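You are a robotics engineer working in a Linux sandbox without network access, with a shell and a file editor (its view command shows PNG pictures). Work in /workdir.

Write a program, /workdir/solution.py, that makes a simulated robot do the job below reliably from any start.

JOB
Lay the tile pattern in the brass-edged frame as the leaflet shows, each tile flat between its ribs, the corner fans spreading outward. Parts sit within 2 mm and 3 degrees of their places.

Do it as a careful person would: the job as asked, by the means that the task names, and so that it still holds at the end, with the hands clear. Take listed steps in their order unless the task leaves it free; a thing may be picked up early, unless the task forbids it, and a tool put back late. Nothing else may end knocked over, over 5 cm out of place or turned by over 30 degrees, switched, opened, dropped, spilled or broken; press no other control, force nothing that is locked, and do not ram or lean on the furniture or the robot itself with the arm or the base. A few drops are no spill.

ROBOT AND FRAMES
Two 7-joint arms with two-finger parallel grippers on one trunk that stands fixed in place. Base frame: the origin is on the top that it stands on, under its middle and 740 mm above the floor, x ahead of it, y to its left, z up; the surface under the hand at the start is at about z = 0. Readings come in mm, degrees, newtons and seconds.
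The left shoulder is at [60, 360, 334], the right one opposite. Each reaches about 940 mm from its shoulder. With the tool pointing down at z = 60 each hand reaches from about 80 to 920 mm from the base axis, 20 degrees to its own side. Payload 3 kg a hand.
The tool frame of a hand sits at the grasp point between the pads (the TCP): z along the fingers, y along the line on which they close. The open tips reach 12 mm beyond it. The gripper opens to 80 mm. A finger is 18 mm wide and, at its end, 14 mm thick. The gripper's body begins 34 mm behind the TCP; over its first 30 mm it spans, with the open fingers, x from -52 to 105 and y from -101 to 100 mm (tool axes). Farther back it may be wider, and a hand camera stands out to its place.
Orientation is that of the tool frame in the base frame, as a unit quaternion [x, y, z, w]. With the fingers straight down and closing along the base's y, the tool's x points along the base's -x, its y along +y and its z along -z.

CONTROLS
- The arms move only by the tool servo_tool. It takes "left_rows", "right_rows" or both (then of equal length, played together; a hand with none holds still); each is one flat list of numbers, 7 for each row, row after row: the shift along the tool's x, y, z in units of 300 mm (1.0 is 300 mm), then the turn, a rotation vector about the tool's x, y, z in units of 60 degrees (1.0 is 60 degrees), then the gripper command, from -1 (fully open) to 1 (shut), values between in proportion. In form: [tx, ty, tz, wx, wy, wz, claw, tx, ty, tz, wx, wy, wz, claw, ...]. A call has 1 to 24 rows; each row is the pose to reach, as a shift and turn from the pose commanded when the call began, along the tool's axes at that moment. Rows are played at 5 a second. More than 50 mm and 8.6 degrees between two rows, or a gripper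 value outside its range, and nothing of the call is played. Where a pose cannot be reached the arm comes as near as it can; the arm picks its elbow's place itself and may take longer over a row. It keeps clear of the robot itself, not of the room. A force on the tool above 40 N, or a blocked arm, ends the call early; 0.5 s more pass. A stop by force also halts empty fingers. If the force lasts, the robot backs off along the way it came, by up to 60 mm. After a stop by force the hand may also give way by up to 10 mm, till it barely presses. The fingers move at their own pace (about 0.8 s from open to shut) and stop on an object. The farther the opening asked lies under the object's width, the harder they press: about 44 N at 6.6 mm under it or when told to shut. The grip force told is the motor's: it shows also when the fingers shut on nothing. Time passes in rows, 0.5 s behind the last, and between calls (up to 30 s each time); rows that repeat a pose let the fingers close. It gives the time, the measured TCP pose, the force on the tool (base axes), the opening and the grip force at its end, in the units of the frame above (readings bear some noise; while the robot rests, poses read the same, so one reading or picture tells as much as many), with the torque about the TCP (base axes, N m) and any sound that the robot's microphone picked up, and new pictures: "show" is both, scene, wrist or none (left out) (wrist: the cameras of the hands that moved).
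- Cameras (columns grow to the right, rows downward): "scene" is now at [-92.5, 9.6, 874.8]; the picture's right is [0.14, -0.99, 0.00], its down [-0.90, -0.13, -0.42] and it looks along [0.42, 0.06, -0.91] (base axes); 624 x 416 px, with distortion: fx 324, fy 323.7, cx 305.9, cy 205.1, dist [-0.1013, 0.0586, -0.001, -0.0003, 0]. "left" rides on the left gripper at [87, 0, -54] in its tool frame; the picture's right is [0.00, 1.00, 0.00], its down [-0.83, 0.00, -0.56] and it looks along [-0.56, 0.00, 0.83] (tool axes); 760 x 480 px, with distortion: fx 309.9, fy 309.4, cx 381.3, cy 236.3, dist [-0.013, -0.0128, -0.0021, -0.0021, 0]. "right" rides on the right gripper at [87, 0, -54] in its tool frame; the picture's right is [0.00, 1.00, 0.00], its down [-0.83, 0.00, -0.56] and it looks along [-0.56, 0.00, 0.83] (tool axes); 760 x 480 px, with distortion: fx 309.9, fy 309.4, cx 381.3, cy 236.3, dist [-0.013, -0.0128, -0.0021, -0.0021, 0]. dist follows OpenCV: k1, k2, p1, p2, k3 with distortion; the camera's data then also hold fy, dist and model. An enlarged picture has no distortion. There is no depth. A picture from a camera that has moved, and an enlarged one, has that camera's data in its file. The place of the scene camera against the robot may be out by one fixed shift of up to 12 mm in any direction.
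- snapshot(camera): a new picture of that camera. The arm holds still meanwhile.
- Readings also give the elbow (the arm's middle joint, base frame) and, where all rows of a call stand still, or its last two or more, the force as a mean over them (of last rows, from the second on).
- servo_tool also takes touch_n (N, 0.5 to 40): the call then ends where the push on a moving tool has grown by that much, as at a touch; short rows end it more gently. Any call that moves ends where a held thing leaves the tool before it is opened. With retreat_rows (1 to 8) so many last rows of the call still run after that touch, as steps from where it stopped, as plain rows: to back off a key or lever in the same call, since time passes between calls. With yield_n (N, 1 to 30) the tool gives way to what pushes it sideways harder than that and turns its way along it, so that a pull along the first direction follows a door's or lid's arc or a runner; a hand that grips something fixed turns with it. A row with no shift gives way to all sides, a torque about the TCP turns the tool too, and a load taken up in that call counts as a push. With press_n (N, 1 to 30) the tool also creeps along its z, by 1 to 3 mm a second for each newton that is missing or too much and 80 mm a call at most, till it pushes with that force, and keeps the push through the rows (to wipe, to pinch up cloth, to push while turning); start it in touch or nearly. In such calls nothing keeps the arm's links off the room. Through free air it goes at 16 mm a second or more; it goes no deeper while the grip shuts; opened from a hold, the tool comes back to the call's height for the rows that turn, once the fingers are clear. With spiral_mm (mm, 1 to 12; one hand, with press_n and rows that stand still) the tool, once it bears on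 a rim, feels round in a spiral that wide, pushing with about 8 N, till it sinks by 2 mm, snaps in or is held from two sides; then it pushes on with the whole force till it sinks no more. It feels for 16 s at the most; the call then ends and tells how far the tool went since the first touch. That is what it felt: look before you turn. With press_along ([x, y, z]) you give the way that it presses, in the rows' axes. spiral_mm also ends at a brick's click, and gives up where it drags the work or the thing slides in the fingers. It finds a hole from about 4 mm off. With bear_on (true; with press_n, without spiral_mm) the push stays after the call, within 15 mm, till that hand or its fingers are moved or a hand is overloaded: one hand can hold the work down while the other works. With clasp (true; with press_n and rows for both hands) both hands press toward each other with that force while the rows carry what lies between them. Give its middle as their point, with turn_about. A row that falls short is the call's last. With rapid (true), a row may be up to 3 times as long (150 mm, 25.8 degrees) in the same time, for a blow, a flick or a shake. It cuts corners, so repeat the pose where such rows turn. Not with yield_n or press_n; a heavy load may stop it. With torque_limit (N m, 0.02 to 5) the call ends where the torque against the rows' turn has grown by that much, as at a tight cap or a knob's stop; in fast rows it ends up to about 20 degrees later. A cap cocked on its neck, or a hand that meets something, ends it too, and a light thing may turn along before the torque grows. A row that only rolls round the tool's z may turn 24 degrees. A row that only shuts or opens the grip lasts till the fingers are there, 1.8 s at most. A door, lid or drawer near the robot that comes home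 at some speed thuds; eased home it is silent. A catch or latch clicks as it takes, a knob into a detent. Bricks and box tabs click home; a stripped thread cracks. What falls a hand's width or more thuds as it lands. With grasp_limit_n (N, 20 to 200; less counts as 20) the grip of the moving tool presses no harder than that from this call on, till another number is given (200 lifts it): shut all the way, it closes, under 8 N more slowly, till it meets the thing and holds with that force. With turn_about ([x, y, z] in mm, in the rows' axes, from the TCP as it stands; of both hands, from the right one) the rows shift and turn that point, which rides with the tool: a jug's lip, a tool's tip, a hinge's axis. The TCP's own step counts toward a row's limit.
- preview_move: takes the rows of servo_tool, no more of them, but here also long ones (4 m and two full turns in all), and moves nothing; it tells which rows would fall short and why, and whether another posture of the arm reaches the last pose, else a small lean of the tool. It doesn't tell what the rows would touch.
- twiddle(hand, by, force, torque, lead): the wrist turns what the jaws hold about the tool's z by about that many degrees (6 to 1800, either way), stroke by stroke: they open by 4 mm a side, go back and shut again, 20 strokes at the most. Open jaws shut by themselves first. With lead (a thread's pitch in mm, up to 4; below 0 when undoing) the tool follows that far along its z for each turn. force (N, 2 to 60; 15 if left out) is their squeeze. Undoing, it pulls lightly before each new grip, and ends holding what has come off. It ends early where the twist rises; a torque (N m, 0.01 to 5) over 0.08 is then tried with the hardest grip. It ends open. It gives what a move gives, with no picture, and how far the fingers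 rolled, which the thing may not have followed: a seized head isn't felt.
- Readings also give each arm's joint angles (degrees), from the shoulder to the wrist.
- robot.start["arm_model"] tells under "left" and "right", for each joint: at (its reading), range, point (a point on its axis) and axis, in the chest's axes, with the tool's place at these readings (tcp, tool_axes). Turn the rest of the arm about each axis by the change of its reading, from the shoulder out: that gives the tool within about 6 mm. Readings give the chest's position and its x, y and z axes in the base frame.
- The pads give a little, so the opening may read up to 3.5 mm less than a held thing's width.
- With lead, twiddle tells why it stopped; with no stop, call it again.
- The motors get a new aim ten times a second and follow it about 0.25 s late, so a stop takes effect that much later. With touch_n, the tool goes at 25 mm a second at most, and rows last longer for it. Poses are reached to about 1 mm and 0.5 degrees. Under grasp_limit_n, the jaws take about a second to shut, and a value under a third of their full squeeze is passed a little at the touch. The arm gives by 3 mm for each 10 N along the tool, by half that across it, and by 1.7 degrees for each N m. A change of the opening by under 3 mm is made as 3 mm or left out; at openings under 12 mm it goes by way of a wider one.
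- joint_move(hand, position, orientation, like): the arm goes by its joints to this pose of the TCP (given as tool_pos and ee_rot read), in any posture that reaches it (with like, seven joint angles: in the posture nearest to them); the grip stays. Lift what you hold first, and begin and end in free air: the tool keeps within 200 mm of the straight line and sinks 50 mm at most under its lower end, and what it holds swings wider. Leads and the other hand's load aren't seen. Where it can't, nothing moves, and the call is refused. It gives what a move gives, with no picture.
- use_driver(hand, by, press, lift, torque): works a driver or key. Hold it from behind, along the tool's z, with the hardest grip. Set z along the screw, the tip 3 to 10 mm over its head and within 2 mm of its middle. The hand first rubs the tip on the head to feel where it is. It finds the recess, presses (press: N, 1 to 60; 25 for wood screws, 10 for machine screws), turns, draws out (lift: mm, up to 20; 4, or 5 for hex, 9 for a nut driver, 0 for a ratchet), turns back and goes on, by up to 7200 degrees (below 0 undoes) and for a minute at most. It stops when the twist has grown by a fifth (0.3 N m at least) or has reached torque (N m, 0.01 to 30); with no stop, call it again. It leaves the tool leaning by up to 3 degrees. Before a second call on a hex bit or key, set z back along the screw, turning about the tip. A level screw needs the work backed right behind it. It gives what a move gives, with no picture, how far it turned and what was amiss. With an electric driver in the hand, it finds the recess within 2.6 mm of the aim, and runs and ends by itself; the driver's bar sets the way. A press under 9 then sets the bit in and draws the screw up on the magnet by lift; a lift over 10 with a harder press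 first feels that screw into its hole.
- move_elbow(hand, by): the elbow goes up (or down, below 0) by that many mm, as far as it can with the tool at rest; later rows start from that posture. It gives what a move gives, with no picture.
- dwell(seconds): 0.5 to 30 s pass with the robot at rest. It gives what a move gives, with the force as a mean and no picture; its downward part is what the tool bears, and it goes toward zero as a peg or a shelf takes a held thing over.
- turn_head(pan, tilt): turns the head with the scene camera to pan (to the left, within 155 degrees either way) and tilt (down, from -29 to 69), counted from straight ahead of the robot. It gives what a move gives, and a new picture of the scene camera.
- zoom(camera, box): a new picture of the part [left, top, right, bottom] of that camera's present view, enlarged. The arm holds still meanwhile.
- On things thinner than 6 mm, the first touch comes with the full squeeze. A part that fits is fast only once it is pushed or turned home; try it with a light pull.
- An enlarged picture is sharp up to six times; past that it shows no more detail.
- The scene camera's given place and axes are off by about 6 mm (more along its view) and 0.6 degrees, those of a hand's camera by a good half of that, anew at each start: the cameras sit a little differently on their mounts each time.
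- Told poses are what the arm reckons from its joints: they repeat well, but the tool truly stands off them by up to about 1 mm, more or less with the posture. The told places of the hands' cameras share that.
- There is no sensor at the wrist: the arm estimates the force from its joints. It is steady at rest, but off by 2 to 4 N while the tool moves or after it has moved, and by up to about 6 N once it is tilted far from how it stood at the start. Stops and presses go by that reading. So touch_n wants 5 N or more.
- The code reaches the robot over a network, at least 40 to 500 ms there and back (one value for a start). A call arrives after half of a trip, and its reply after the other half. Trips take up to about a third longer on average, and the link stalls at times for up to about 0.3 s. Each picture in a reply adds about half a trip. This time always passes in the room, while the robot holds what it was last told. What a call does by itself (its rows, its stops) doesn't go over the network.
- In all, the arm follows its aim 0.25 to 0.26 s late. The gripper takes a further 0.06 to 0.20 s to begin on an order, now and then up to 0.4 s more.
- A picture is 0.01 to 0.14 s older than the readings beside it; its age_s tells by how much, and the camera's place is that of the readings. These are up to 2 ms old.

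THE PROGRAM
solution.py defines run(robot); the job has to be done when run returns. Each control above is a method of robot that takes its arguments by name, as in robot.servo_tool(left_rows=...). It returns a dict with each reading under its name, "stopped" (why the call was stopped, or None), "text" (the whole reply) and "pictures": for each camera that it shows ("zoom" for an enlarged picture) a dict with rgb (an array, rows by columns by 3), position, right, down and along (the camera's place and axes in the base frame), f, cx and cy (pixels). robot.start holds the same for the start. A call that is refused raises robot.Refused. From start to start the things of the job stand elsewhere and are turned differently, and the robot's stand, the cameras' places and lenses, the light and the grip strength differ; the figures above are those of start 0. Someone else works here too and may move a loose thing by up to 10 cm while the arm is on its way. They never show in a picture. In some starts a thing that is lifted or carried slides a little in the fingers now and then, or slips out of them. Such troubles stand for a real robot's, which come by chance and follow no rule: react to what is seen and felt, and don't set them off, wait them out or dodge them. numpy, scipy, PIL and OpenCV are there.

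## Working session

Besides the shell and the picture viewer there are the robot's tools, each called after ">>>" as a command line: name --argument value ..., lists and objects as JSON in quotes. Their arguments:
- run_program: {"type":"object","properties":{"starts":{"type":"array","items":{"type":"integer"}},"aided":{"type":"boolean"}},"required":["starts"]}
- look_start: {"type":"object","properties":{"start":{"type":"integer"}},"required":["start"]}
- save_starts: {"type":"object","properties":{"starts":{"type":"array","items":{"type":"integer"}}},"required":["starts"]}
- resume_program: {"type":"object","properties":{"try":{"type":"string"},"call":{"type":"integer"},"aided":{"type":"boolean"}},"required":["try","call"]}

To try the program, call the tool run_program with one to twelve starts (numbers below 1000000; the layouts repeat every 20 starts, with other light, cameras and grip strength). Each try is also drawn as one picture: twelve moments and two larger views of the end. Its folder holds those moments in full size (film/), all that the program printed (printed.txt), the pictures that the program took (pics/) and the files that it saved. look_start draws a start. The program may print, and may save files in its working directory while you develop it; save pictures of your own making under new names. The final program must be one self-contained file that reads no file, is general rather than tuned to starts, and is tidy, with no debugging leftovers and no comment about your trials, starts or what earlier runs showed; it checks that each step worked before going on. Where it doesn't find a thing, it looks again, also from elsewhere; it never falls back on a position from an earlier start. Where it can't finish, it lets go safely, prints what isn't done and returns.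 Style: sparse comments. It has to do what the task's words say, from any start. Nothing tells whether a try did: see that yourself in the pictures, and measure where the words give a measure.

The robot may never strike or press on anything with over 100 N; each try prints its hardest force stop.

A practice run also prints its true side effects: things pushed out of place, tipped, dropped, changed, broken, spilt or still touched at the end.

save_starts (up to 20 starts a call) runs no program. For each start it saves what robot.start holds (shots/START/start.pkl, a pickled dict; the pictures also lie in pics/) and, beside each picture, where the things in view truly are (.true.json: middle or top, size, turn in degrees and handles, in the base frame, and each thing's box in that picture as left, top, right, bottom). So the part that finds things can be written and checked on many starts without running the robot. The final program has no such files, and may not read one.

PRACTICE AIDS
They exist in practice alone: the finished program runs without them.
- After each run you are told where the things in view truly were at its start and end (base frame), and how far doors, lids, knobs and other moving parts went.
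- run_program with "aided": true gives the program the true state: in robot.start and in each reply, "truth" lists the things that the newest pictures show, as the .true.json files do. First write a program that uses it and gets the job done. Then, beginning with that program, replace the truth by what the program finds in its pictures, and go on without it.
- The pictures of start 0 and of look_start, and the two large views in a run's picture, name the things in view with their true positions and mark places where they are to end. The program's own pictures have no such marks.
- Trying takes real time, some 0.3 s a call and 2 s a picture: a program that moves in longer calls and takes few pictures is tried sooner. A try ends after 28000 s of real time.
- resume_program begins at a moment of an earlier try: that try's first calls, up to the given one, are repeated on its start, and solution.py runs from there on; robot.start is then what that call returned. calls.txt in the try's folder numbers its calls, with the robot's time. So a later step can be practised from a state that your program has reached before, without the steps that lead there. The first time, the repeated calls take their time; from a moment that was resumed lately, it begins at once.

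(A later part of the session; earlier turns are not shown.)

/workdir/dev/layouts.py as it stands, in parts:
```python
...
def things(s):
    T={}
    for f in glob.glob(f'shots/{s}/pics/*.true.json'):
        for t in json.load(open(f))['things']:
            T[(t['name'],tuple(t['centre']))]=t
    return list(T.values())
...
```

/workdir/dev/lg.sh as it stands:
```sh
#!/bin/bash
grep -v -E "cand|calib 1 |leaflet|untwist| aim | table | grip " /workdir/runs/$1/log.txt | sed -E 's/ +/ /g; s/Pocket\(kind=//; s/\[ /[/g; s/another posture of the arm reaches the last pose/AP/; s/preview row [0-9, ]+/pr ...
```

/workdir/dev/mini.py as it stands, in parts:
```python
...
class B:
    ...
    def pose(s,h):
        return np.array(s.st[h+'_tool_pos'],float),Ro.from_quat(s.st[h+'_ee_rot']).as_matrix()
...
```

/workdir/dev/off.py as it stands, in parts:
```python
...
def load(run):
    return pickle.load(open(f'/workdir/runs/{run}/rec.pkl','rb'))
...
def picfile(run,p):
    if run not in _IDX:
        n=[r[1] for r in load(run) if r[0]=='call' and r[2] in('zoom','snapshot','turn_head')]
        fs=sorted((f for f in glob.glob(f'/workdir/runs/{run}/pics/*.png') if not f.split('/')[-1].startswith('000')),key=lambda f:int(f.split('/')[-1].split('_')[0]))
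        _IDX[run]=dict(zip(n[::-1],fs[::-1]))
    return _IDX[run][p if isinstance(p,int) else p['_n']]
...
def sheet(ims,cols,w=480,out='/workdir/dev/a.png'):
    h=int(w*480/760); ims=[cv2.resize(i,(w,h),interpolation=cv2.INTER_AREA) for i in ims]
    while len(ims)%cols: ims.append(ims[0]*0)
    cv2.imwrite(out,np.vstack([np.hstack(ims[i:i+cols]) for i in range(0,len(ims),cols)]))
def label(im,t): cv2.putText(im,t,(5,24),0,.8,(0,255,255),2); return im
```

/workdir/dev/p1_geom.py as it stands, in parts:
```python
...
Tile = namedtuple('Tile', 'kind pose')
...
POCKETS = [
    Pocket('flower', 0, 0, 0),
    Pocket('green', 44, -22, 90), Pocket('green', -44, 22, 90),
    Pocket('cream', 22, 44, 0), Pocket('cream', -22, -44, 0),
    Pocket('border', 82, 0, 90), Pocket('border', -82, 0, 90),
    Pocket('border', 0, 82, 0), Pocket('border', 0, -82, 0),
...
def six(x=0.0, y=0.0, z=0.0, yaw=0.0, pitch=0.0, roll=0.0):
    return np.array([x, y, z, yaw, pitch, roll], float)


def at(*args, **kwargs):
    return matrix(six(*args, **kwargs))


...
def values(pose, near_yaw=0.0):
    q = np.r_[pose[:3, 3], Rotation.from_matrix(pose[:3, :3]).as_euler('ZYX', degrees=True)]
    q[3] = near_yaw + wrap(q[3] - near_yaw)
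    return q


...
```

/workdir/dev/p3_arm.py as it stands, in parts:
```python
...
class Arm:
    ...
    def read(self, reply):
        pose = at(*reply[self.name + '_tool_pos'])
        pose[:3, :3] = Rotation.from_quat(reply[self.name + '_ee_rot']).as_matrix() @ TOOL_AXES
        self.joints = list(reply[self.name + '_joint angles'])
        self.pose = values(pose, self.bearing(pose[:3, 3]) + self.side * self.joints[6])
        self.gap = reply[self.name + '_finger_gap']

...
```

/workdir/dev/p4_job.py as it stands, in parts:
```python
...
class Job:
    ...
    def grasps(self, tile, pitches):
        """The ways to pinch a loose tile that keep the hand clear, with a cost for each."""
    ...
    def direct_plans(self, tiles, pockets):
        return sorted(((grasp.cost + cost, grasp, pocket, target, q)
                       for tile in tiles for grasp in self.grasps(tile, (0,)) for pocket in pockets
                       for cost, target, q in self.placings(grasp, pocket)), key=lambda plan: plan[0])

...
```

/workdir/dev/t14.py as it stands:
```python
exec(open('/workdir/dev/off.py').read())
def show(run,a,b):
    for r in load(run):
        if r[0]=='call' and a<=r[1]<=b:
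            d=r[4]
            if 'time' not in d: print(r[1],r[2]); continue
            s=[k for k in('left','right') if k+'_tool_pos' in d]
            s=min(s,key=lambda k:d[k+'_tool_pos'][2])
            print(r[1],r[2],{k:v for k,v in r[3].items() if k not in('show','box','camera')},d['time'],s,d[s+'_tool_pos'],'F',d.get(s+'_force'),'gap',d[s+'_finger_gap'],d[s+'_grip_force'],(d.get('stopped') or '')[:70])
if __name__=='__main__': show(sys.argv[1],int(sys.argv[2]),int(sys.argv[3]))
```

```bash
cd /workdir; for s in 0 2 10 17 3 5; do echo == $s; grep -E "STOP|RETRY|SOUND|PLAN|RELAY|held|down|press" runs/013_start$s/log.txt | sed -E 's/ +/ /g; s/Pocket\(kind=//; s/\[ /[/g' | awk '/PLAN|RELAY/{printf "\n%s %s %s",$1,$2,$3; n=0; next} /held/{n++; if(n!=2) printf " h[%s %s %s %s %s %s %s]",$3,$4,$5,$6,$7,$8,$9; next} /down/{printf " dn %s",$3; next} /press/{printf " pr %s",$3; next} {printf "\n   %s",substr($0,1,90)}' | cut -c1-200; echo; done
```

```text
== 0

83 PLAN 'flower', h[[0.44 0.85 -15.44 90. -0.35 -0.22] 0.51] h[[-0.07 0.29 -15.27 90.15 -0.33 -0.12] 0.64] dn -6.3 pr 0.1
106 PLAN 'green', h[[-0.12 0.5 -15.33 179.95 -0.22 -0.14] 0.67] h[[0.24 0.52 -15.82 179.97 0.06 -0.09] 0.6] dn -0.1 pr 0.0
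136 RELAY green h[[11.42 0.66 -13.9 179.93 39.76 -0.17] 0.62]
152 PLAN 'green', h[[0.4 0.62 -15.32 179.84 -0.23 -0.11] 0.64] h[[0.88 0.27 -15.9 -179.98 0.99 -0.25] 0.63] dn 0.2 pr 0.0
183 PLAN 'cream', h[[0.55 -0.2 -15.6 0.27 0.02 -0.16] 0.48] h[[0.75 0.38 -15.43 -0.4 -0.12 -0.26] 0.58] dn -0.2 pr -0.1
211 RELAY cream
   219 RETRY something is in the way of the fingers

== 2

88 PLAN 'flower', h[[-0.1 0.42 -15.29 90.2 -0.27 -0.17] 0.5] h[[-0.07 0.3 -15.42 90.45 -0.59 -0.08] 0.6] dn -6.9 pr -0.2
117 PLAN 'green', h[[0.4 0.19 -15.56 -179.91 -0.48 0.33] 0.64] h[[0.62 0.17 -15.72 -179.79 -0.35 0.34] 0.61] dn 0.0 pr -0.4
150 RELAY green h[[11.73 -0.24 -12.92 0.34 -40.08 -0.21] 0.57]
171 PLAN 'green', h[[-7.02 0.11 -14.95 -0.32 0.09 -0.13] 0.59] h[[-7.18 -0.06 -14.98 0.16 -0.14 -0.15] 0.67] dn -7.1 pr -0.3
196 PLAN 'cream', h[[0.68 -0.03 -15.62 0.27 -0.32 0.17] 0.46] h[the right arm stopped: stopped in row]
218 PLAN 'cream', h[[-0.26 0.23 -15.13 -179.82 0.15 -0.17] 0.49] h[[-0.19 0. -14.74 -179.77 0.45 -0.09] 0.55] dn -0.2 pr 0.0
245 PLAN 'cream', h[[0.67 -0.23 -15.22 -0.14 0. 0. ]] h[[0.72 0.06 -15.17 -0.03 -0.16 0.21] 0.56] dn -0.3 pr -0.1
266 PLAN 'border', h[[-0.45 -0.09 -15.67 0.28 0. 0. ]] h[[0.08 -0.28 -15.9 0.11 -0.37 -0.42] 0.54] dn -0.3 pr -0.2
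290 PLAN 'border', h[[-0.43 -0.03 -15.21 0.05 -0.02 -0.23] 0.66] h[[0.36 0.06 -15.59 0.18 -0.46 -0.46] 0.53] dn -0.2 pr -0.3
315 PLAN 'border', h[[-0.45 -0.11 -15.56 0.16 0.12 0.11] 0.62] h[[-0.08 0.17 -16.15 0.02 -0.51 -0.18] 0.58] dn -0.1 pr -0.1
336 PLAN 'border', h[[-0.68 0.21 -15.19 0.11 0.22 0.06] 0.56] h[[-1.98 -0.38 -13.22 0.33 1.73 -0.19] 0.56] dn 0.1 pr 2.5
360 PLAN 'corner', h[[0.54 0.36 -15.77 -89.98 -0. -0.16] 0.78] h[[0.34 0.49 -15.6 -89.97 0.11 0.21] 0.78] dn -0.3 pr 0.1
384 PLAN 'corner', h[[1.25 -0.02 -15.68 -89.94 0.03 -0.11] 0.68] h[[1.25 -0.3 -15.47 -90.07 -0.16 -0.21] 0.73]
   396 STOP stopped in row 2 (left hand): the force on the tool passed its limit at 40 N (the
   396 RETRY the left arm stopped: stopped in row 2 (left hand): the force on the tool passed

== 10

95 PLAN 'flower',
   97 RETRY the flower tile is not where it was
115 PLAN 'flower', h[[-0.63 0.4 -15.05 90.18 0.14 0.34] 0.62] h[[-0.93 0.47 -15.07 90.69 -0.25 0.25] 0.64] dn -6.9 pr -0.1
143 PLAN 'green', h[[0.3 0.91 -15.53 -179.93 0.08 -0.08] 0.66] h[[0.56 0.59 -15.13 -179.99 -0.09 0.28] 0.6] dn -0.2 pr 0.1
172 RELAY green h[[8.28 0.64 -15.03 179.74 30.08 -0.15] 0.65]
188 PLAN 'green', h[[-0.14 -0.31 -15.28 0.08 0.08 0.08] 0.62] h[[0.75 -0.24 -14.17 -0.79 -2.09 -0.65] 0.52] dn 0.1 pr 0.4
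209 PLAN 'cream', h[[-0.37 0.16 -15.36 -0.01 -0.32 0.04] 0.51] h[[-0.26 0.86 -18.26 0.07 -0.67 -0.29] 0.62] dn 0.0 pr 0.5
274 RELAY cream
   278 STOP stopped in row 13 (right hand): the force on the tool passed its limit at 40 N (t h[[0.56 0.45 -22.12 -179.69 40.09 0.61] 0.52]
289 PLAN 'cream', h[[-0.41 0.87 -15.41 179.96 0.04 -0.16] 0.5] h[[-0.05 0.21 -14.59 -179.88 1.2 -0.04] 0.6] dn 0.0 pr 0.0
310 PLAN 'border', h[[-0.06 0.5 -15.42 179.71 0.25 0.07] 0.6] h[[1.3 0.42 -16.03 -179.53 0.51 -0.12] 0.57] dn 0.0 pr -0.1
331 PLAN 'border', h[[-0.47 0.44 -15.2 -179.78 -0.13 -0.22] 0.62] h[[-0.43 0.49 -15.92 -179.96 0.11 0.04] 0.58] dn -0.2 pr 0.1
368 RELAY border h[[5.22 0.7 -16.28 179.74 20.03 -0.22] 0.66] h[the right arm stopped: stopped in row]
399 RELAY border h[[2.49 0.71 -15.62 179.78 10.1 0. ]]
414 PLAN 'border', h[[0.1 0.5 -15.3 179.88 0.14 0.09] 0.61] h[[-0.12 0.62 -15.12 179.49 0.25 0.35] 0.58] dn -0.3 pr -0.2
442 RELAY border h[[10.4 0.53 -14.25 179.76 40.04 -0.21] 0.66]
459 PLAN 'border', h[[0.27 0.48 -15.24 -179.51 0.33 -0.15] 0.6] h[[-0.21 0.48 -17.03 -179.63 1.68 -0.33] 0.65] dn -0.1 pr -0.1
483 PLAN 'corner', h[[0.3 0.91 -15.62 -89.19 0.02 -0.26] 0.81] h[[0.59 0.38 -15.77 -89.5 -0.35 -0.21] 0.77] dn 0.1 pr 0.3
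505 PLAN 'corner', h[[-0.36 0.26 -15.55 -0.07 0.11 0.04] 0.73] h[[-0.27 -0.44 -15.7 -0.16 0.05 -0.16] 0.83] dn 0.4 pr 0.4
525 PLAN 'corner', h[[0.71 0.62 -15.75 -90.16 0.04 -0.22] 0.69] h[[0.47 0.31 -15.57 -89.81 0.43 -0.05] 0.83] dn 0.3 pr 0.2

== 17

87 PLAN 'flower', h[[-0.15 -0.18 -15.03 -0.18 -0. -0.11] 0.61] h[[0.13 0.95 -15.6 0.45 -0.03 0.25] 0.65]
   100 STOP stopped in row 14 (left hand): the force on the tool passed its limit at 40 N (th dn -7.0 pr -0.2
107 PLAN 'green', h[[-0.32 0.26 -15.33 179.81 -0.05 -0.1 ]] h[[-0.07 0.26 -15.35 179.85 -0.02 -0.01] 0.64] dn -0.2 pr 0.0
140 RELAY green h[[-2.87 0.54 -14.99 0.27 9.92 -0.22] 0.52]
158 PLAN 'green', h[[0.24 0.15 -14.92 179.69 -0.01 0.16] 0.67] h[[0.39 0.16 -14.95 179.89 0.26 0.31] 0.67] dn -0.1 pr -0.2
188 PLAN 'cream', h[[-0.19 0.44 -15.24 0.16 0.32 0. ]] h[[-0.46 -0.04 -18.05 0.14 0.32 0.03] 0.62] dn -0.1
   207 STOP stopped in row 1 (right hand): the force on the tool passed its limit at 40 N (th pr -0.1
220 RELAY cream h[[9.48 0.6 -14.6 0.08 -29.8 -0.04] 0.64]
236 PLAN 'cream', h[[0.41 0.02 -15.13 -0.34 0.33 0.16] 0.54] h[[0.1 0.27 -14.72 -0.26 0.11 0.22] 0.57] dn -0.4 pr -0.1
262 PLAN 'border', h[[-0.11 0.26 -14.75 -179.85 -0.23 0.02] 0.66] h[[0.6 -0.16 -16.91 179.99 0.95 0.23] 0.58] dn -0.2 pr 0.0
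296 PLAN 'border', h[[-20.91 0.02 -15.75 -0.2 -0.11 -0. ]] h[[-21.8 0.47 -15.88 0.02 -0.08 0.33] 0.56] dn -0.3 pr -0.1
320 PLAN 'border', h[[-21.51 0.03 -15.22 -0.17 0.1 -0.13] 0.62] h[[-21.31 0.19 -15.65 -0.38 -0.09 -0.2 ]] dn 0.0 pr 0.0
354 RELAY border h[[11.39 0.28 -12.78 0.03 -40. -0.01] 0.57] h[the left arm stopped: stopped in row]
374 PLAN 'border', h[[-10.27 0.35 -15.71 0.09 -0.22 -0.05] 0.62] h[[-10.04 -0.23 -17.55 -0.03 -1.99 0.24] 0.68] dn 0.1 pr -0.1
397 PLAN 'corner', h[[-1.14 0.03 -15.7 89.79 -0.02 -0.46] 0.69] h[[-1.34 -0.35 -15.61 89.5 0.49 0.48] 0.78] dn 0.2 pr -0.1
421 PLAN 'corner', h[[0.28 0.45 -14.88 -179.91 0.08 -0.14] 0.56] h[[-0.04 0.69 -14.59 -179.75 -0.35 -0.24] 0.68] dn -0.2 pr 0.0
447 PLAN 'corner', h[[0.78 0.47 -15.57 -90.04 0.11 0.01] 0.82] h[[0.36 0.36 -15.47 -90.19 0.15 -0.32] 0.75] dn 0.2 pr 0.0
467 RELAY corner h[[-5.81 0.2 -15.27 -0.24 20.22 -0.14] 0.62]
481 PLAN 'corner', h[[-0.5 -0.11 -15.36 -0.15 0.03 -0.25] 0.78] h[[-0.98 0.04 -17.11 -0.32 -0.21 -0.34] 0.79] dn 0.3 pr -0.1

== 3

84 PLAN 'flower', h[[-0.68 0.38 -15.69 0.01 -0.11 0. ]] h[[-0.44 0.68 -15.47 0.48 0.03 0.4 ]] dn -6.7 pr 0.2
110 PLAN 'green', h[[-0.17 -0.16 -15.05 -0.03 0.12 0.23] 0.49] h[[0.21 0.31 -15.82 0.3 -0.41 0.2 ]] dn -0.2 pr -0.1
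138 PLAN 'green', h[[0.5 0.01 -15.32 -0.03 -0.38 0.26] 0.63] h[[0.32 -0.06 -15.54 -0.16 -0.49 -0.23] 0.63] dn -0.1 pr 0.0
164 PLAN 'cream',
   167 RETRY the cream tile is not where it was
175 PLAN 'cream', h[[0.15 0.34 -15.22 -0.02 0.28 -0.16] 0.58] h[[0.17 0.11 -15.14 0.24 0.14 -0.51] 0.58] dn -0.3 pr 0.2
199 PLAN 'cream', h[[0.58 0.18 -15.66 -179.79 0.02 0.16] 0.55] h[[0.3 0.24 -15.81 -179.79 -0.14 0.27] 0.53] dn 0.4 pr 0.2
224 PLAN 'border', h[[-0.06 0.08 -15.49 0.33 0.46 0.01] 0.62] h[[1. -0.32 -15.75 0.34 -0.11 0.07] 0.6] dn 0.0 pr -0.2
248 PLAN 'border', h[[-0.11 0.04 -15.47 0.12 -0.11 -0.01] 0.64] h[[0.01 0.35 -15.72 0.34 -0.41 -0.03] 0.54] dn 0.0 pr 0.0
275 PLAN 'border', h[[-0.52 0.24 -16.1 0.16 0.22 0.35] 0.67] h[[-0.74 0.65 -15.61 -0.13 0.62 -0.26] 0.61] dn -0.1 pr -0.1
300 PLAN 'border', h[[-0.36 -0.11 -15.51 -0.01 -0.1 -0.23] 0.62] h[[-0.35 -0.2 -15.42 0.01 -0.04 -0.44] 0.69] dn -0.3 pr -0.2
322 PLAN 'corner', h[[1.12 -0. -16.3 -90.46 0. 0. ]] h[[1.22 -0.31 -16.36 -90.29 -0.02 -0.51] 0.71] dn -0.5 pr -0.1
346 PLAN 'corner', h[[0.23 0.15 -16.16 0.36 -0.1 -0.06] 0.72] h[[0.29 -0.1 -16.21 0.19 -0.15 -0.1 ]] dn 0.0 pr -0.1
371 PLAN 'corner', h[[0.26 -0.02 -15.58 -89.79 -0.21 -0.15] 0.76] h[[0.16 0.21 -15.37 -89.76 -0.05 -0.03] 0.79] dn -0.2 pr 0.0

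== 5

87 PLAN 'flower', h[[0.2 0.02 -15.38 89.74 0.11 -0.04] 0.53] h[[-0.19 0.53 -15.51 90.66 -0.34 0.23] 0.63] dn -6.9 pr -0.1
110 PLAN 'green', h[[-0.24 -0.16 -15.91 -0.16 0.12 -0.19] 0.52] h[[-0.15 0.21 -16.53 0.35 -0.18 -0.22] 0.62] dn -0.3 pr -0.1
135 PLAN 'green', h[[13.77 -0.06 -15.1 0.08 -0.21 -0.14] 0.6] h[[14.91 0.64 -15.38 0.03 -1.22 -0.24] 0.59] dn -6.5 pr -0.2
158 PLAN 'cream', h[[0.35 0.25 -15.47 -179.76 0. -0.16] 0.57] h[[0.35 0.11 -15.5 -179.28 0.17 -0.3 ]] dn -0.1 pr 0.0
180 PLAN 'cream', h[[-0.31 -0. -15.12 -179.76 -0.01 -0.16] 0.58] h[[-0.63 0.31 -15.59 -179.8 0.1 -0.25] 0.56] dn -0.3 pr 0.1
206 PLAN 'border', h[[-0.42 -0.09 -15.48 179.82 -0.02 -0.34] 0.63] h[[-0.2 0.48 -16.08 179.96 0.4 -0.23] 0.6] dn -0.2 pr -0.1
233 PLAN 'border', h[[-0.13 0.13 -15.34 0.72 0.12 -0.11] 0.62] h[[0.48 -0.25 -15.48 0.5 -0.21 0.02] 0.56] dn -0.3 pr -0.1
257 PLAN 'border', h[[0.14 0.31 -15.3 0.22 0.22 0.13] 0.58] h[[0.59 -0.09 -15.77 0.13 -0.52 -0.12] 0.65] dn -0.1 pr -0.2
283 PLAN 'border', h[[-10.69 0.1 -14.85 -0.08 0.12 0.34] 0.57] h[[-10.25 0.14 -15.78 -0.14 -1.2 -0.07] 0.61] dn 0.2 pr 0.0
305 PLAN 'corner', h[[0.37 0.26 -15.45 -0.27 -0.07 -0.09] 0.78] h[[0.2 -0.06 -15.55 -0.14 -0.02 -0.13] 0.73] dn -0.1 pr 0.0
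331 PLAN 'corner', h[[0.35 0.2 -15.24 -89.8 0. 0. ]] h[[0.61 0.14 -15.53 -90.1 -0.1 -0.05] 0.75] dn -0.3 pr -0.2
356 PLAN 'corner', h[[0.2 0.01 -15.7 -0.01 -0.12 0.11] 0.81] h[[-0.06 0.3 -16. -0.21 0.29 -0.19] 0.8] dn -0.1 pr -0.1
378 PLAN 'corner', h[[-2.91 0.06 -15.29 89.77 0.06 -0.15] 0.7] h[[-3.25 -0.31 -15.22 88.9 1.2 0.31] 0.72] dn 0.4 pr -0.1
```

```bash
cd /workdir; python3 dev/t14.py 013_start2 391 397; echo; python3 dev/t14.py 013_start17 203 210; echo; python3 dev/t14.py 013_start17 98 102; echo;  python3 dev/t14.py 013_start10 275 281; echo; python3 dev/t14.py 013_start0 212 220; tail -n 12 runs/013_start0/log.txt | cut -c1-220
```

```text
391 zoom
392 servo_tool {} 536.0 left [491.2, -23.8, 55.7] F [0.1, -0.8, -2.9] gap 27.0 42.2 
393 servo_tool {} 537.9 left [485.0, 68.4, 54.3] F [-0.2, -0.7, -0.4] gap 27.0 42.2 
394 zoom
395 zoom
396 servo_tool {} 539.7 left [485.9, 68.0, 40.9] F [-1.3, 0.0, 0.5] gap 27.0 41.8 stopped in row 2 (left hand): the force on the tool passed its limit a
397 snapshot

203 servo_tool {} 274.0 right [283.1, -43.3, 39.4] F [-1.7, 0.3, -1.7] gap 39.4 39.8 
204 servo_tool {} 275.0 right [283.1, -44.2, 40.1] F [-1.5, 0.0, -1.8] gap 39.4 40.0 
205 servo_tool {} 276.0 right [283.1, -43.4, 39.6] F [-0.9, -0.2, -1.8] gap 39.4 40.0 
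206 servo_tool {'touch_n': 6.0} 278.0 right [283.3, -43.4, 36.4] F [-1.4, -0.9, -0.1] gap 39.4 40.5 stopped in row 7 (right hand): the force on the tool changed by as muc
207 servo_tool {} 278.9 right [282.9, -43.6, 36.6] F [0.1, 0.6, -1.1] gap 48.3 0.2 stopped in row 1 (right hand): the force on the tool passed its limit 
208 servo_tool {} 280.2 right [283.1, -44.0, 46.4] F [-0.6, -0.2, -0.6] gap 48.3 0.0 
209 servo_tool {} 282.1 right [283.1, -44.0, 46.2] F [-0.6, -0.2, -0.5] gap 0.0 31.1 
210 servo_tool {'touch_n': 8} 284.5 right [283.4, -44.1, 36.4] F [-2.4, -0.1, -0.6] gap 0.0 30.8 stopped in row 9 (right hand): the force on the tool changed by as muc

98 zoom
99 servo_tool {} 121.7 left [304.2, -0.2, 39.3] F [0.5, 1.7, 0.8] gap 39.0 40.1 
100 servo_tool {'touch_n': 6.0} 125.1 left [303.8, 0.2, 29.3] F [-0.2, 2.5, 0.8] gap 39.0 40.2 stopped in row 14 (left hand): the force on the tool passed its limit 
101 servo_tool {} 126.7 left [304.1, -0.0, 29.2] F [0.4, 2.8, 2.3] gap 48.0 0.0 
102 servo_tool {} 127.9 left [304.9, 0.1, 46.5] F [0.5, 1.7, -0.4] gap 48.0 0.1 

275 servo_tool {} 371.1 right [266.3, -335.8, 64.6] F [-0.7, -1.1, -1.1] gap 50.4 0.1 
276 zoom
277 servo_tool {} 372.5 right [254.4, -313.3, 31.8] F [0.2, -3.3, -1.6] gap 50.4 0.1 
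278 servo_tool {'touch_n': 6.0} 375.6 right [247.8, -301.0, 15.3] F [1.2, -2.5, -0.6] gap 50.4 0.2 stopped in row 13 (right hand): the force on the tool passed its limit
279 servo_tool {} 376.7 right [248.7, -300.7, 17.4] F [0.7, -2.6, -1.4] gap 50.4 0.1 
280 servo_tool {} 378.4 right [248.4, -300.7, 17.3] F [0.8, -3.7, -0.9] gap 39.6 35.3 
281 zoom

212 servo_tool {} 332.4 right [401.7, -180.3, 120.7] F [0.4, -2.8, -0.5] gap 50.1 0.1 
213 servo_tool {} 335.0 right [123.5, -41.4, 75.5] F [1.1, -1.7, -0.6] gap 50.1 0.1 
214 zoom
215 servo_tool {} 336.8 right [123.9, -48.1, 36.2] F [-0.2, -0.7, -0.9] gap 50.1 0.0 
216 servo_tool {} 338.0 right [122.8, -47.9, 35.8] F [0.9, 0.1, -0.8] gap 50.1 0.1 
217 servo_tool {'touch_n': 6.0} 340.6 right [124.0, -50.9, 19.0] F [0.9, -2.7, 0.6] gap 50.1 0.0 
218 servo_tool {'touch_n': 6.0} 341.8 right [124.0, -50.9, 19.0] F [0.9, -2.6, 0.6] gap 50.1 0.1 
219 servo_tool {} 343.2 right [121.6, -41.7, 73.5] F [1.1, -2.2, -1.8] gap 50.1 0.1 
197 aim [-0.06 -0.26  0.6  -0.01  0.01  0.26]
198 down -0.2 -8.87 [-0.16  0.04 -0.01]
202 press -0.1
206 untwist right [-33. -35. -33. 152. -22.  60.  20.] [ 200.2  -699.8   299.8   -69.8    -0.13   -0.19]
207   preview row 8, 9, 10, 11, 12, 13, 14, 15 (row 8: the arm would meet the robot's body; short by 18.0 mm and 84.0 degrees; another posture of the arm reaches the last pose)
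208   preview row 8, 9, 10, 11, 12, 13, 14 (row 8: the arm would meet the robot's body; short by 19.0 mm and 80.0 degrees; another posture of the arm reaches the last pose)
209   preview row 13, 14, 15, 16, 17, 18, 19, 20 (row 13: the arm would meet the robot's body; short by 13.0 mm and 80.0 degrees; another posture of the arm reaches the last pose)
211 RELAY cream right [123.7  -52.93  13.68  95.91  10.     0.  ] [ 215.   -124.45   15.68    5.91   10.      0.  ] 42.18
214 hover cream [0.79 0.39 0.15 0.07 0.   0.  ] 0.44
218 table 5.17
219 RETRY something is in the way of the fingers
219 END cpu 22.29
```

```bash
cd /workdir; cat dev/layouts.py; python3 - <<'E'
import pickle
R=pickle.load(open('/workdir/runs/013_start0/rec.pkl','rb'))
for r in R:
    if r[0]=='call' and r[1] in(207,210): print(r[4])
st=pickle.load(open('/workdir/shots/0/start.pkl','rb'))
print(st['arm_model']['left'])
for s in range(20):
    st=pickle.load(open(f'/workdir/shots/{s}/start.pkl','rb')); print(st['chest position'],st['arm_model']['left']['point'][1],end=' | ')
E
grep -h leaflet runs/013_start*/log.txt | tail -3
```

```text
import json,numpy as np,cv2,glob
def things(s):
    T={}
    for f in glob.glob(f'shots/{s}/pics/*.true.json'):
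        for t in json.load(open(f))['things']:
            T[(t['name'],tuple(t['centre']))]=t
    return list(T.values())
if __name__=='__main__':
    ims=[]
    for s in range(20):
        im=np.full((300,400,3),255,np.uint8); k=.33
        P=lambda x,y:(int(200-y*k),int(280-x*k))
        T=things(s)
        for t in T:
            c=t['centre'];sz=t['size'];a=np.radians(t.get('yaw',0)); R=np.array([[np.cos(a),-np.sin(a)],[np.sin(a),np.cos(a)]])
            q=np.array([[1,1],[1,-1],[-1,-1],[-1,1]])*np.array(sz[:2])/2@R.T+c[:2]
            cv2.polylines(im,[np.array([P(*p) for p in q])],True,(0,0,0),1)
        for y in(360,-360): cv2.circle(im,P(60,y),int(80*k),(255,0,0),1); cv2.circle(im,P(60,y),int(265*k),(255,200,200),1)
        cv2.circle(im,P(0,0),int(40*k),(255,0,0),1)
        cv2.putText(im,f'{s} n={len(T)}',(4,16),0,.5,(0,0,255),1); cv2.rectangle(im,(0,0),(399,299),(0,0,0),1); ims.append(im)
    cv2.imwrite('dev/a.png',np.vstack([np.hstack(ims[i:i+4]) for i in range(0,20,4)]))
    print(json.dumps(things(0)[:3]))
{'stopped': None, 'text': "left hand would fall short: row 8, 9, 10, 11, 12, 13, 14, 15 (row 8: the arm would meet the robot's body; short by 18.0 mm and 84.0 degrees; another posture of the arm reaches the last pose)", 'left hand would fall short': "row 8, 9, 10, 11, 12, 13, 14, 15 (row 8: the arm would meet the robot's body; short by 18.0 mm and 84.0 degrees; another posture of the arm reaches the last pose)"}
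{'stopped': None, 'text': 'every row is in reach', 'every row is in reach': ''}
{'at': [6.95, 3.17, 3.21, 122.15, -0.22, 54.7, 10.24], 'range': [[-164.0, 164.0], [-99.0, 99.0], [-164.0, 164.0], [6.0, 174.0], [-164.0, 164.0], [-33.0, 179.0], [-209.0, 119.0]], 'point': [[60.0, 360.0, 0.0], [60.0, 360.0, 0.0], [77.3, 357.9, 315.6], [158.4, 343.4, 311.0], [513.7, 279.2, 156.3], [513.7, 279.2, 156.3], [600.3, 263.5, 49.3]], 'axis': [[0.0, 0.0, -1.0], [0.121, 0.9927, 0.0], [-0.0548, 0.0067, -0.9985], [0.1763, 0.9843, -0.0031], [-0.8029, 0.1456, 0.5781], [0.1785, 0.984, 0.0], [0.0002, -0.0001, 1.0]], 'slides': [False, False, False, False, False, False, False], 'tcp': [600.2, 263.5, -50.7], 'tool_axes': [[-1.0, 0.0008, 0.0002], [0.0008, 1.0, 0.0001], [-0.0002, 0.0001, -1.0]]}
[0.1, 0.0, 334.2] [60.0, 360.0, 0.0] | [-0.1, 0.0, 334.1] [60.0, 360.0, 0.0] | [-0.1, -0.0, 334.0] [60.0, 360.0, 0.0] | [0.0, -0.0, 334.0] [60.0, 360.0, 0.0] | [-0.0, 0.0, 333.9] [60.0, 360.0, 0.0] | [0.0, -0.1, 334.0] [60.0, 360.0, 0.0] | [-0.0, 0.1, 333.9] [60.0, 360.0, 0.0] | [-0.2, -0.1, 334.1] [60.0, 360.0, 0.0] | [-0.1, 0.1, 334.0] [60.0, 360.0, 0.0] | [-0.1, 0.1, 333.9] [60.0, 360.0, 0.0] | [-0.2, 0.0, 334.0] [60.0, 360.0, 0.0] | [-0.1, 0.0, 334.2] [60.0, 360.0, 0.0] | [-0.1, 0.1, 333.9] [60.0, 360.0, 0.0] | [0.1, -0.0, 334.0] [60.0, 360.0, 0.0] | [-0.2, 0.1, 334.0] [60.0, 360.0, 0.0] | [-0.1, 0.1, 334.0] [60.0, 360.0, 0.0] | [0.1, -0.1, 333.9] [60.0, 360.0, 0.0] | [0.1, 0.2, 333.9] [60.0, 360.0, 0.0] | [-0.1, -0.0, 334.2] [60.0, 360.0, 0.0] | [-0.0, -0.1, 334.1] [60.0, 360.0, 0.0] | 37 leaflet [553.85  23.88   0.    -0.29   0.     0.  ] 0.93 [0.7  0.79 0.77]
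74 leaflet [554.06  24.02   0.    -0.26   0.     0.  ] 0.93 [0.7  0.79 0.77]
79 leaflet [554.34  23.18   0.    -0.37   0.     0.  ] 0.97 [0.72 0.77 0.8 ]
```

```bash
cd /workdir; cat > dev/world.py <<'E'
exec(open('/workdir/dev/off.py').read())
exec(open('/workdir/dev/p3_arm.py').read()); exec(open('/workdir/dev/p4_job.py').read())
import re,os
def truth(s):
    T=things(s); tiles=[]; leaf=None; n=0
    for t in T:
        c=t['centre']; sz=t['size']
        if 'leaflet' in t['name']: leaf=t; continue
        if 'tile' not in t['name']: continue
        k=t['name'].split()[0]
        if k=='oblong': k='green'
        tiles.append(Tile(k,at(c[0],c[1],0,t.get('yaw',0))))
    return tiles,leaf
FR={0:(305,50),1:(305,150),2:(405,150),3:(405,0),4:(405,50),5:(405,50),6:(405,50),7:(405,-50),8:(405,50),9:(405,100),10:(355,-50),11:(405,0),12:(405,150),13:(405,100),14:(355,-50),15:(405,50),16:(405,0),17:(305,0),18:(405,50),19:(355,0)}
class Fake:
    class Refused(Exception): pass
    def __init__(s,n): s.start=pickle.load(open(f'/workdir/shots/{n}/start.pkl','rb'))
def world(s,robot=None):
    job=Job(robot or Fake(s)); tiles,leaf=truth(s)
    job.frame=six(*FR[s])
    a=leaf['yaw']+90
    job.leaflet=at(*leaf['centre'][:2],0,a)@at(-LEAF_BACK)
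    for arm in job.arms: arm.frame=job.frame; arm.aim=arm.pose=arm.parking.copy()
    job.loose=tiles
    return job
LEAF_BACK=97.0
E
cat > dev/t20.py <<'E'
exec(open('/workdir/dev/world.py').read())
print(things(5)[-1], [ (s,len(truth(s)[0]),truth(s)[1] is not None) for s in range(20) if len(truth(s)[0])!=13 or truth(s)[1] is None])
E
python3 dev/t20.py; grep -h "leaflet" runs/013_start{0,2,10,17,3}/log.txt | awk 'NR%4==0' | head
```

```text
{'name': 'leaflet', 'centre': [651.0, 22.0, 133.0], 'size': [420.0, 193.0, 265.0], 'yaw': -90.0, 'tilt': 0, 'foot_top_z': [0.0, 265.0], 'box': [-62, 123, 444, 444]} []
78 leaflet [450.81  43.67   0.    -0.23   0.     0.  ] 0.98 [0.75 0.8  0.81]
80 leaflet [556.89 149.96   0.    -0.     0.     0.  ] 0.97 [0.73 0.78 0.8 ]
74 leaflet [502.7  -63.2    0.    -0.49   0.     0.  ] 0.93 [0.74 0.8  0.8 ]
3 leaflet [438.52 -11.47   0.    -0.05   0.     0.  ] 0.95 [0.72 0.8  0.79]
368 leaflet [455.97  -0.1    0.     0.     0.     0.  ] 0.98 [0.74 0.79 0.8 ]
79 leaflet [557.42  -0.1    0.     0.16   0.     0.  ] 0.97 [0.71 0.77 0.81]
```

```bash
cd /workdir; cat > dev/t20.py <<'E'
exec(open('/workdir/dev/world.py').read())
from multiprocessing import Pool
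def one(s):
    job=world(s); out=[]
    order=['flower','green','border','corner']
    for kind in order:
        for t in [t for t in job.loose if t.kind==kind]:
            pk=[p for p in POCKETS if p.kind==kind or (kind=='green' and p.kind=='cream')]
            pl=job.direct_plans([t],pk)
            if not pl or pl[0][0]>28:
                g=sorted(job.grasps(t,(0,10,-10,20,-20,30,40)),key=lambda g:g.cost)
                v=values(t.pose)
                out.append(f"{s} {kind} ({v[0]:.0f},{v[1]:.0f},{v[3]:.0f}) direct "+(f"{pl[0][0]:.0f} {pl[0][1].arm.name[0]} {pl[0][1].pose[3]:.0f}" if pl else '-')+" | awk "+(' ; '.join(f"{x.cost:.0f} {x.arm.name[0]} {x.pose[3]:.0f} p{x.pose[4]:.0f}" for x in g[:2]) if g else 'NONE'))
        job.loose=[t for t in job.loose if t.kind!=kind]
    return out
if __name__=='__main__':
    print(os.cpu_count())
    for o in Pool(4).map(one,range(20)):
        for l in o: print(l)
E
OMP_NUM_THREADS=1 python3 dev/t20.py
```

```text
2
0 green (199,280,-74) direct 46 r 106 | awk 44 r 106 p0 ; 46 l -74 p40
0 green (123,-53,-84) direct 40 l -84 | awk 36 l -84 p20 ; 37 l -84 p10
0 border (203,367,7) direct 39 r 187 | awk 28 r 187 p-20 ; 29 r 187 p-20
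0 corner (433,-223,81) direct 32 r 81 | awk 19 r 81 p-10 ; 21 r 81 p-20
1 green (180,363,-59) direct 46 r 121 | awk 45 r 121 p0 ; 48 r 121 p0
1 green (131,31,118) direct 42 r 118 | awk 41 r 118 p0 ; 41 l -242 p0
1 green (307,400,161) direct - | awk 16 l -19 p20 ; 19 l -19 p30
1 corner (451,-118,-4) direct - | awk 21 r 86 p-10 ; 21 r 86 p-20
2 green (246,368,-111) direct 37 r 69 | awk 35 r 69 p0 ; 36 l 69 p40
2 corner (546,-102,35) direct 40 r 35 | awk 24 r 35 p-10 ; 25 r 35 p-20
3 corner (619,275,-109) direct - | awk 22 l -109 p-20 ; 24 l -109 p-20
4 corner (571,-195,7) direct - | awk 40 r -83 p40 ; 42 r -83 p40
5 corner (608,-276,45) direct 37 r 45 | awk 20 r 45 p-10 ; 22 r 45 p-20
7 green (217,-244,-101) direct 35 l -101 | awk 24 r 79 p30 ; 25 r 79 p40
7 corner (596,-310,-94) direct - | awk 29 r 86 p-20 ; 30 r 86 p-20
7 corner (572,216,-89) direct - | awk 23 l -89 p-20 ; 25 l -89 p-20
7 corner (660,-318,68) direct - | awk 30 r 68 p-20 ; 32 r 68 p-20
9 corner (555,351,-78) direct - | awk 26 l -78 p-20 ; 28 l -78 p-20
10 green (241,-288,-63) direct 36 l -63 | awk 35 l -63 p0 ; 36 l -243 p0
10 border (280,-484,154) direct - | awk 14 r -26 p20 ; 15 r 154 p-20
10 corner (574,192,-33) direct - | awk 36 l -123 p-20 ; 37 l -123 p-20
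11 corner (605,-289,97) direct 32 r 97 | awk 19 r 97 p-10 ; 21 r 97 p-20
12 green (309,399,-20) direct - | awk 16 l -20 p20 ; 18 l -20 p30
12 corner (640,430,-114) direct - | awk 19 l -114 p-10 ; 21 l -114 p-10
13 corner (585,-189,21) direct - | awk 22 r 111 p-20 ; 25 r 111 p-20
14 green (221,-281,-143) direct 43 l -143 | awk 26 l -143 p-20 ; 27 l -143 p-20
15 corner (588,-229,-6) direct 34 r 84 | awk 20 r 84 p-10 ; 23 r 84 p-10
16 corner (637,-270,118) direct - | awk 27 r 118 p-20 ; 30 r 118 p-20
17 green (129,217,-85) direct 43 r 95 | awk 36 r 95 p-20 ; 37 r 95 p-20
17 green (247,-213,-57) direct 28 l -57 | awk 27 l -57 p0 ; 27 l -237 p0
17 border (247,404,26) direct 41 r 206 | awk 19 l 26 p40 ; 21 l 26 p30
17 corner (566,-244,94) direct - | awk 30 r 94 p-20 ; 31 r 94 p-20
18 green (232,266,-83) direct 42 r 97 | awk 36 l -83 p40 ; 37 l -83 p40
18 border (306,477,-32) direct - | awk 15 l -32 p20 ; 17 l -32 p30
18 corner (578,-222,32) direct 36 r 32 | awk 23 r 32 p-10 ; 25 r 32 p-20
```

```bash
cd /workdir; tail -n 8 runs/013_start3/log.txt | cut -c1-200; tail -n 8 runs/013_start10/log.txt | cut -c1-200; grep -h preview runs/013_start*/log.txt | sed -E 's/.*\(row [0-9]+: //; s/short by ([0-9]+)\.[0-9] mm and ([0-9]+)\.[0-9] degrees/\1mm \2deg/; s/another posture of the arm reaches the last pose/AP/' | awk -F';' '{k=$1";"$3; n[k]++; v[k]=v[k] $2} END{for(k in n) print n[k],k,substr(v[k],1,300)}'
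```

```text
382 held [  0.16   0.21 -15.37 -89.76  -0.05  -0.03] 0.79
385 aim [ 0.    0.   -0.1  -0.24 -0.11 -0.19]
386 down -0.2 -8.93 [ 0.    0.1  -0.24]
390 press 0.0
394 untwist right [-42. -33. -25. 153. -16.  58.  15.] [ 200.3  -700.    300.    -70.05    0.      0.  ]
395   preview row 8, 9 (row 8: joint 7 at its end (1 is at the shoulder); short by 21.0 mm and 89.0 degrees; another posture of the arm reaches the last pose)
396   preview row 8, 9 (row 8: joint 2, 7 at its end (1 is at the shoulder); short by 23.0 mm and 90.0 degrees; another posture of the arm reaches the last pose)
396 END cpu 23.66
535 held [  0.45   0.3  -15.67 -89.9    0.36  -0.09] 0.83
536 held [  0.47   0.31 -15.57 -89.81   0.43  -0.05] 0.83
537 aim [ 0.18  0.05  0.8  -0.22  0.11  0.38]
538 down 0.3 -8.73 [ 0.08  0.05 -0.13]
542 press 0.2
546 untwist right [-44. -32. -23. 153. -15.  58.  14.] [ 200.   -700.1   299.7   -70.05    0.03   -0.16]
547   preview row 9, 10 (row 9: joint 2, 7 at its end (1 is at the shoulder); short by 20.0 mm and 85.0 degrees; another posture of the arm reaches the last pose)
547 END cpu 53.72
36 the arm would meet the robot's body; AP)  34mm 147deg 18mm 84deg 19mm 80deg 13mm 80deg 32mm 143deg 32mm 145deg 31mm 142deg 33mm 146deg 31mm 142deg 31mm 143deg 25mm 119deg 30mm 163deg 34mm 169deg 34mm 171deg 37mm 172deg 38mm 173deg 18mm 81deg 31mm 139deg 30mm 138deg 30mm 137deg 30mm 143deg 31mm 138deg 31mm 144deg 30mm 138deg 30mm 139deg 31m
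4 joint 7 at its end (1 is at the shoulder); AP)  3mm 25deg 18mm 96deg 19mm 104deg 21mm 89deg
16 the arm would meet the other arm; AP)  26mm 4deg 20mm 3deg 22mm 152deg 38mm 312deg 33mm 279deg 26mm 221deg 5mm 3deg 10mm 7deg 35mm 2deg 35mm 5deg 27mm 4deg 21mm 3deg 78mm 23deg 8mm 2deg 79mm 24deg 59mm 7deg
8 the arm would meet the robot's body; no clear posture reaches the last pose from here)  57mm 3deg 71mm 4deg 10mm 1deg 21mm 95deg 21mm 95deg 45mm 11deg 75mm 14deg 27mm 118deg
2 the arm would meet the other arm; no clear posture reaches the last pose from here)  46mm 3deg 49mm 6deg
1 joint 2, 7 at its end (1 is at the shoulder); no clear posture reaches the last pose from here  25mm 111deg
2 joint 2, 7 at its end (1 is at the shoulder); AP)  20mm 85deg 23mm 90deg
3 joint 7 at its end (1 is at the shoulder); no clear posture reaches the last pose from here  24mm 111deg 25mm 112deg 25mm 112deg
33 the arm would meet the robot's body; no clear posture reaches the last pose from here  27mm 4deg 27mm 115deg 27mm 4deg 27mm 115deg 26mm 4deg 27mm 115deg 27mm 4deg 27mm 114deg 27mm 4deg 26mm 113deg 27mm 116deg 28mm 116deg 28mm 116deg 27mm 3deg 27mm 115deg 27mm 4deg 27mm 115deg 28mm 4deg 22mm 105deg 28mm 4deg 22mm 105deg 25mm 4deg 20mm 2deg 26mm 112deg 26mm 110deg 22mm 105deg 20mm 94de
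18 the arm would meet the other arm; no clear posture reaches the last pose from here  33mm 5deg 39mm 6deg 45mm 7deg 29mm 3deg 29mm 3deg 48mm 6deg 38mm 4deg 48mm 6deg 48mm 6deg 47mm 6deg 25mm 3deg 46mm 6deg 41mm 7deg 48mm 8deg 61mm 15deg 59mm 7deg 48mm 6deg 49mm 6deg
```

```bash
cd /workdir; cat > dev/t21.py <<'E'
exec(open('/workdir/dev/off.py').read())
ims=[]
for run,after in (('012_start0',119),('012_start2',197),('012_start10',227),('012_start17',219)):
    R=load(run); c=[r for r in R if r[0]=='call' and r[1]>=after and r[2] in('zoom','snapshot')]
    w=[r for r in c if r[2]=='snapshot']; z=[r for r in c if r[2]=='zoom']
    ims+=[label(cv2.imread(picfile(run,w[0][1])),run),cv2.imread(picfile(run,z[1][1]))]
    ims.append(cv2.imread(picfile(run,w[min(len(w)-1,9)][1])))
sheet([np.clip(i*1.3,0,255).astype(np.uint8) for i in ims],3,600)
E
python3 dev/t21.py
```

```text
(no output)
```

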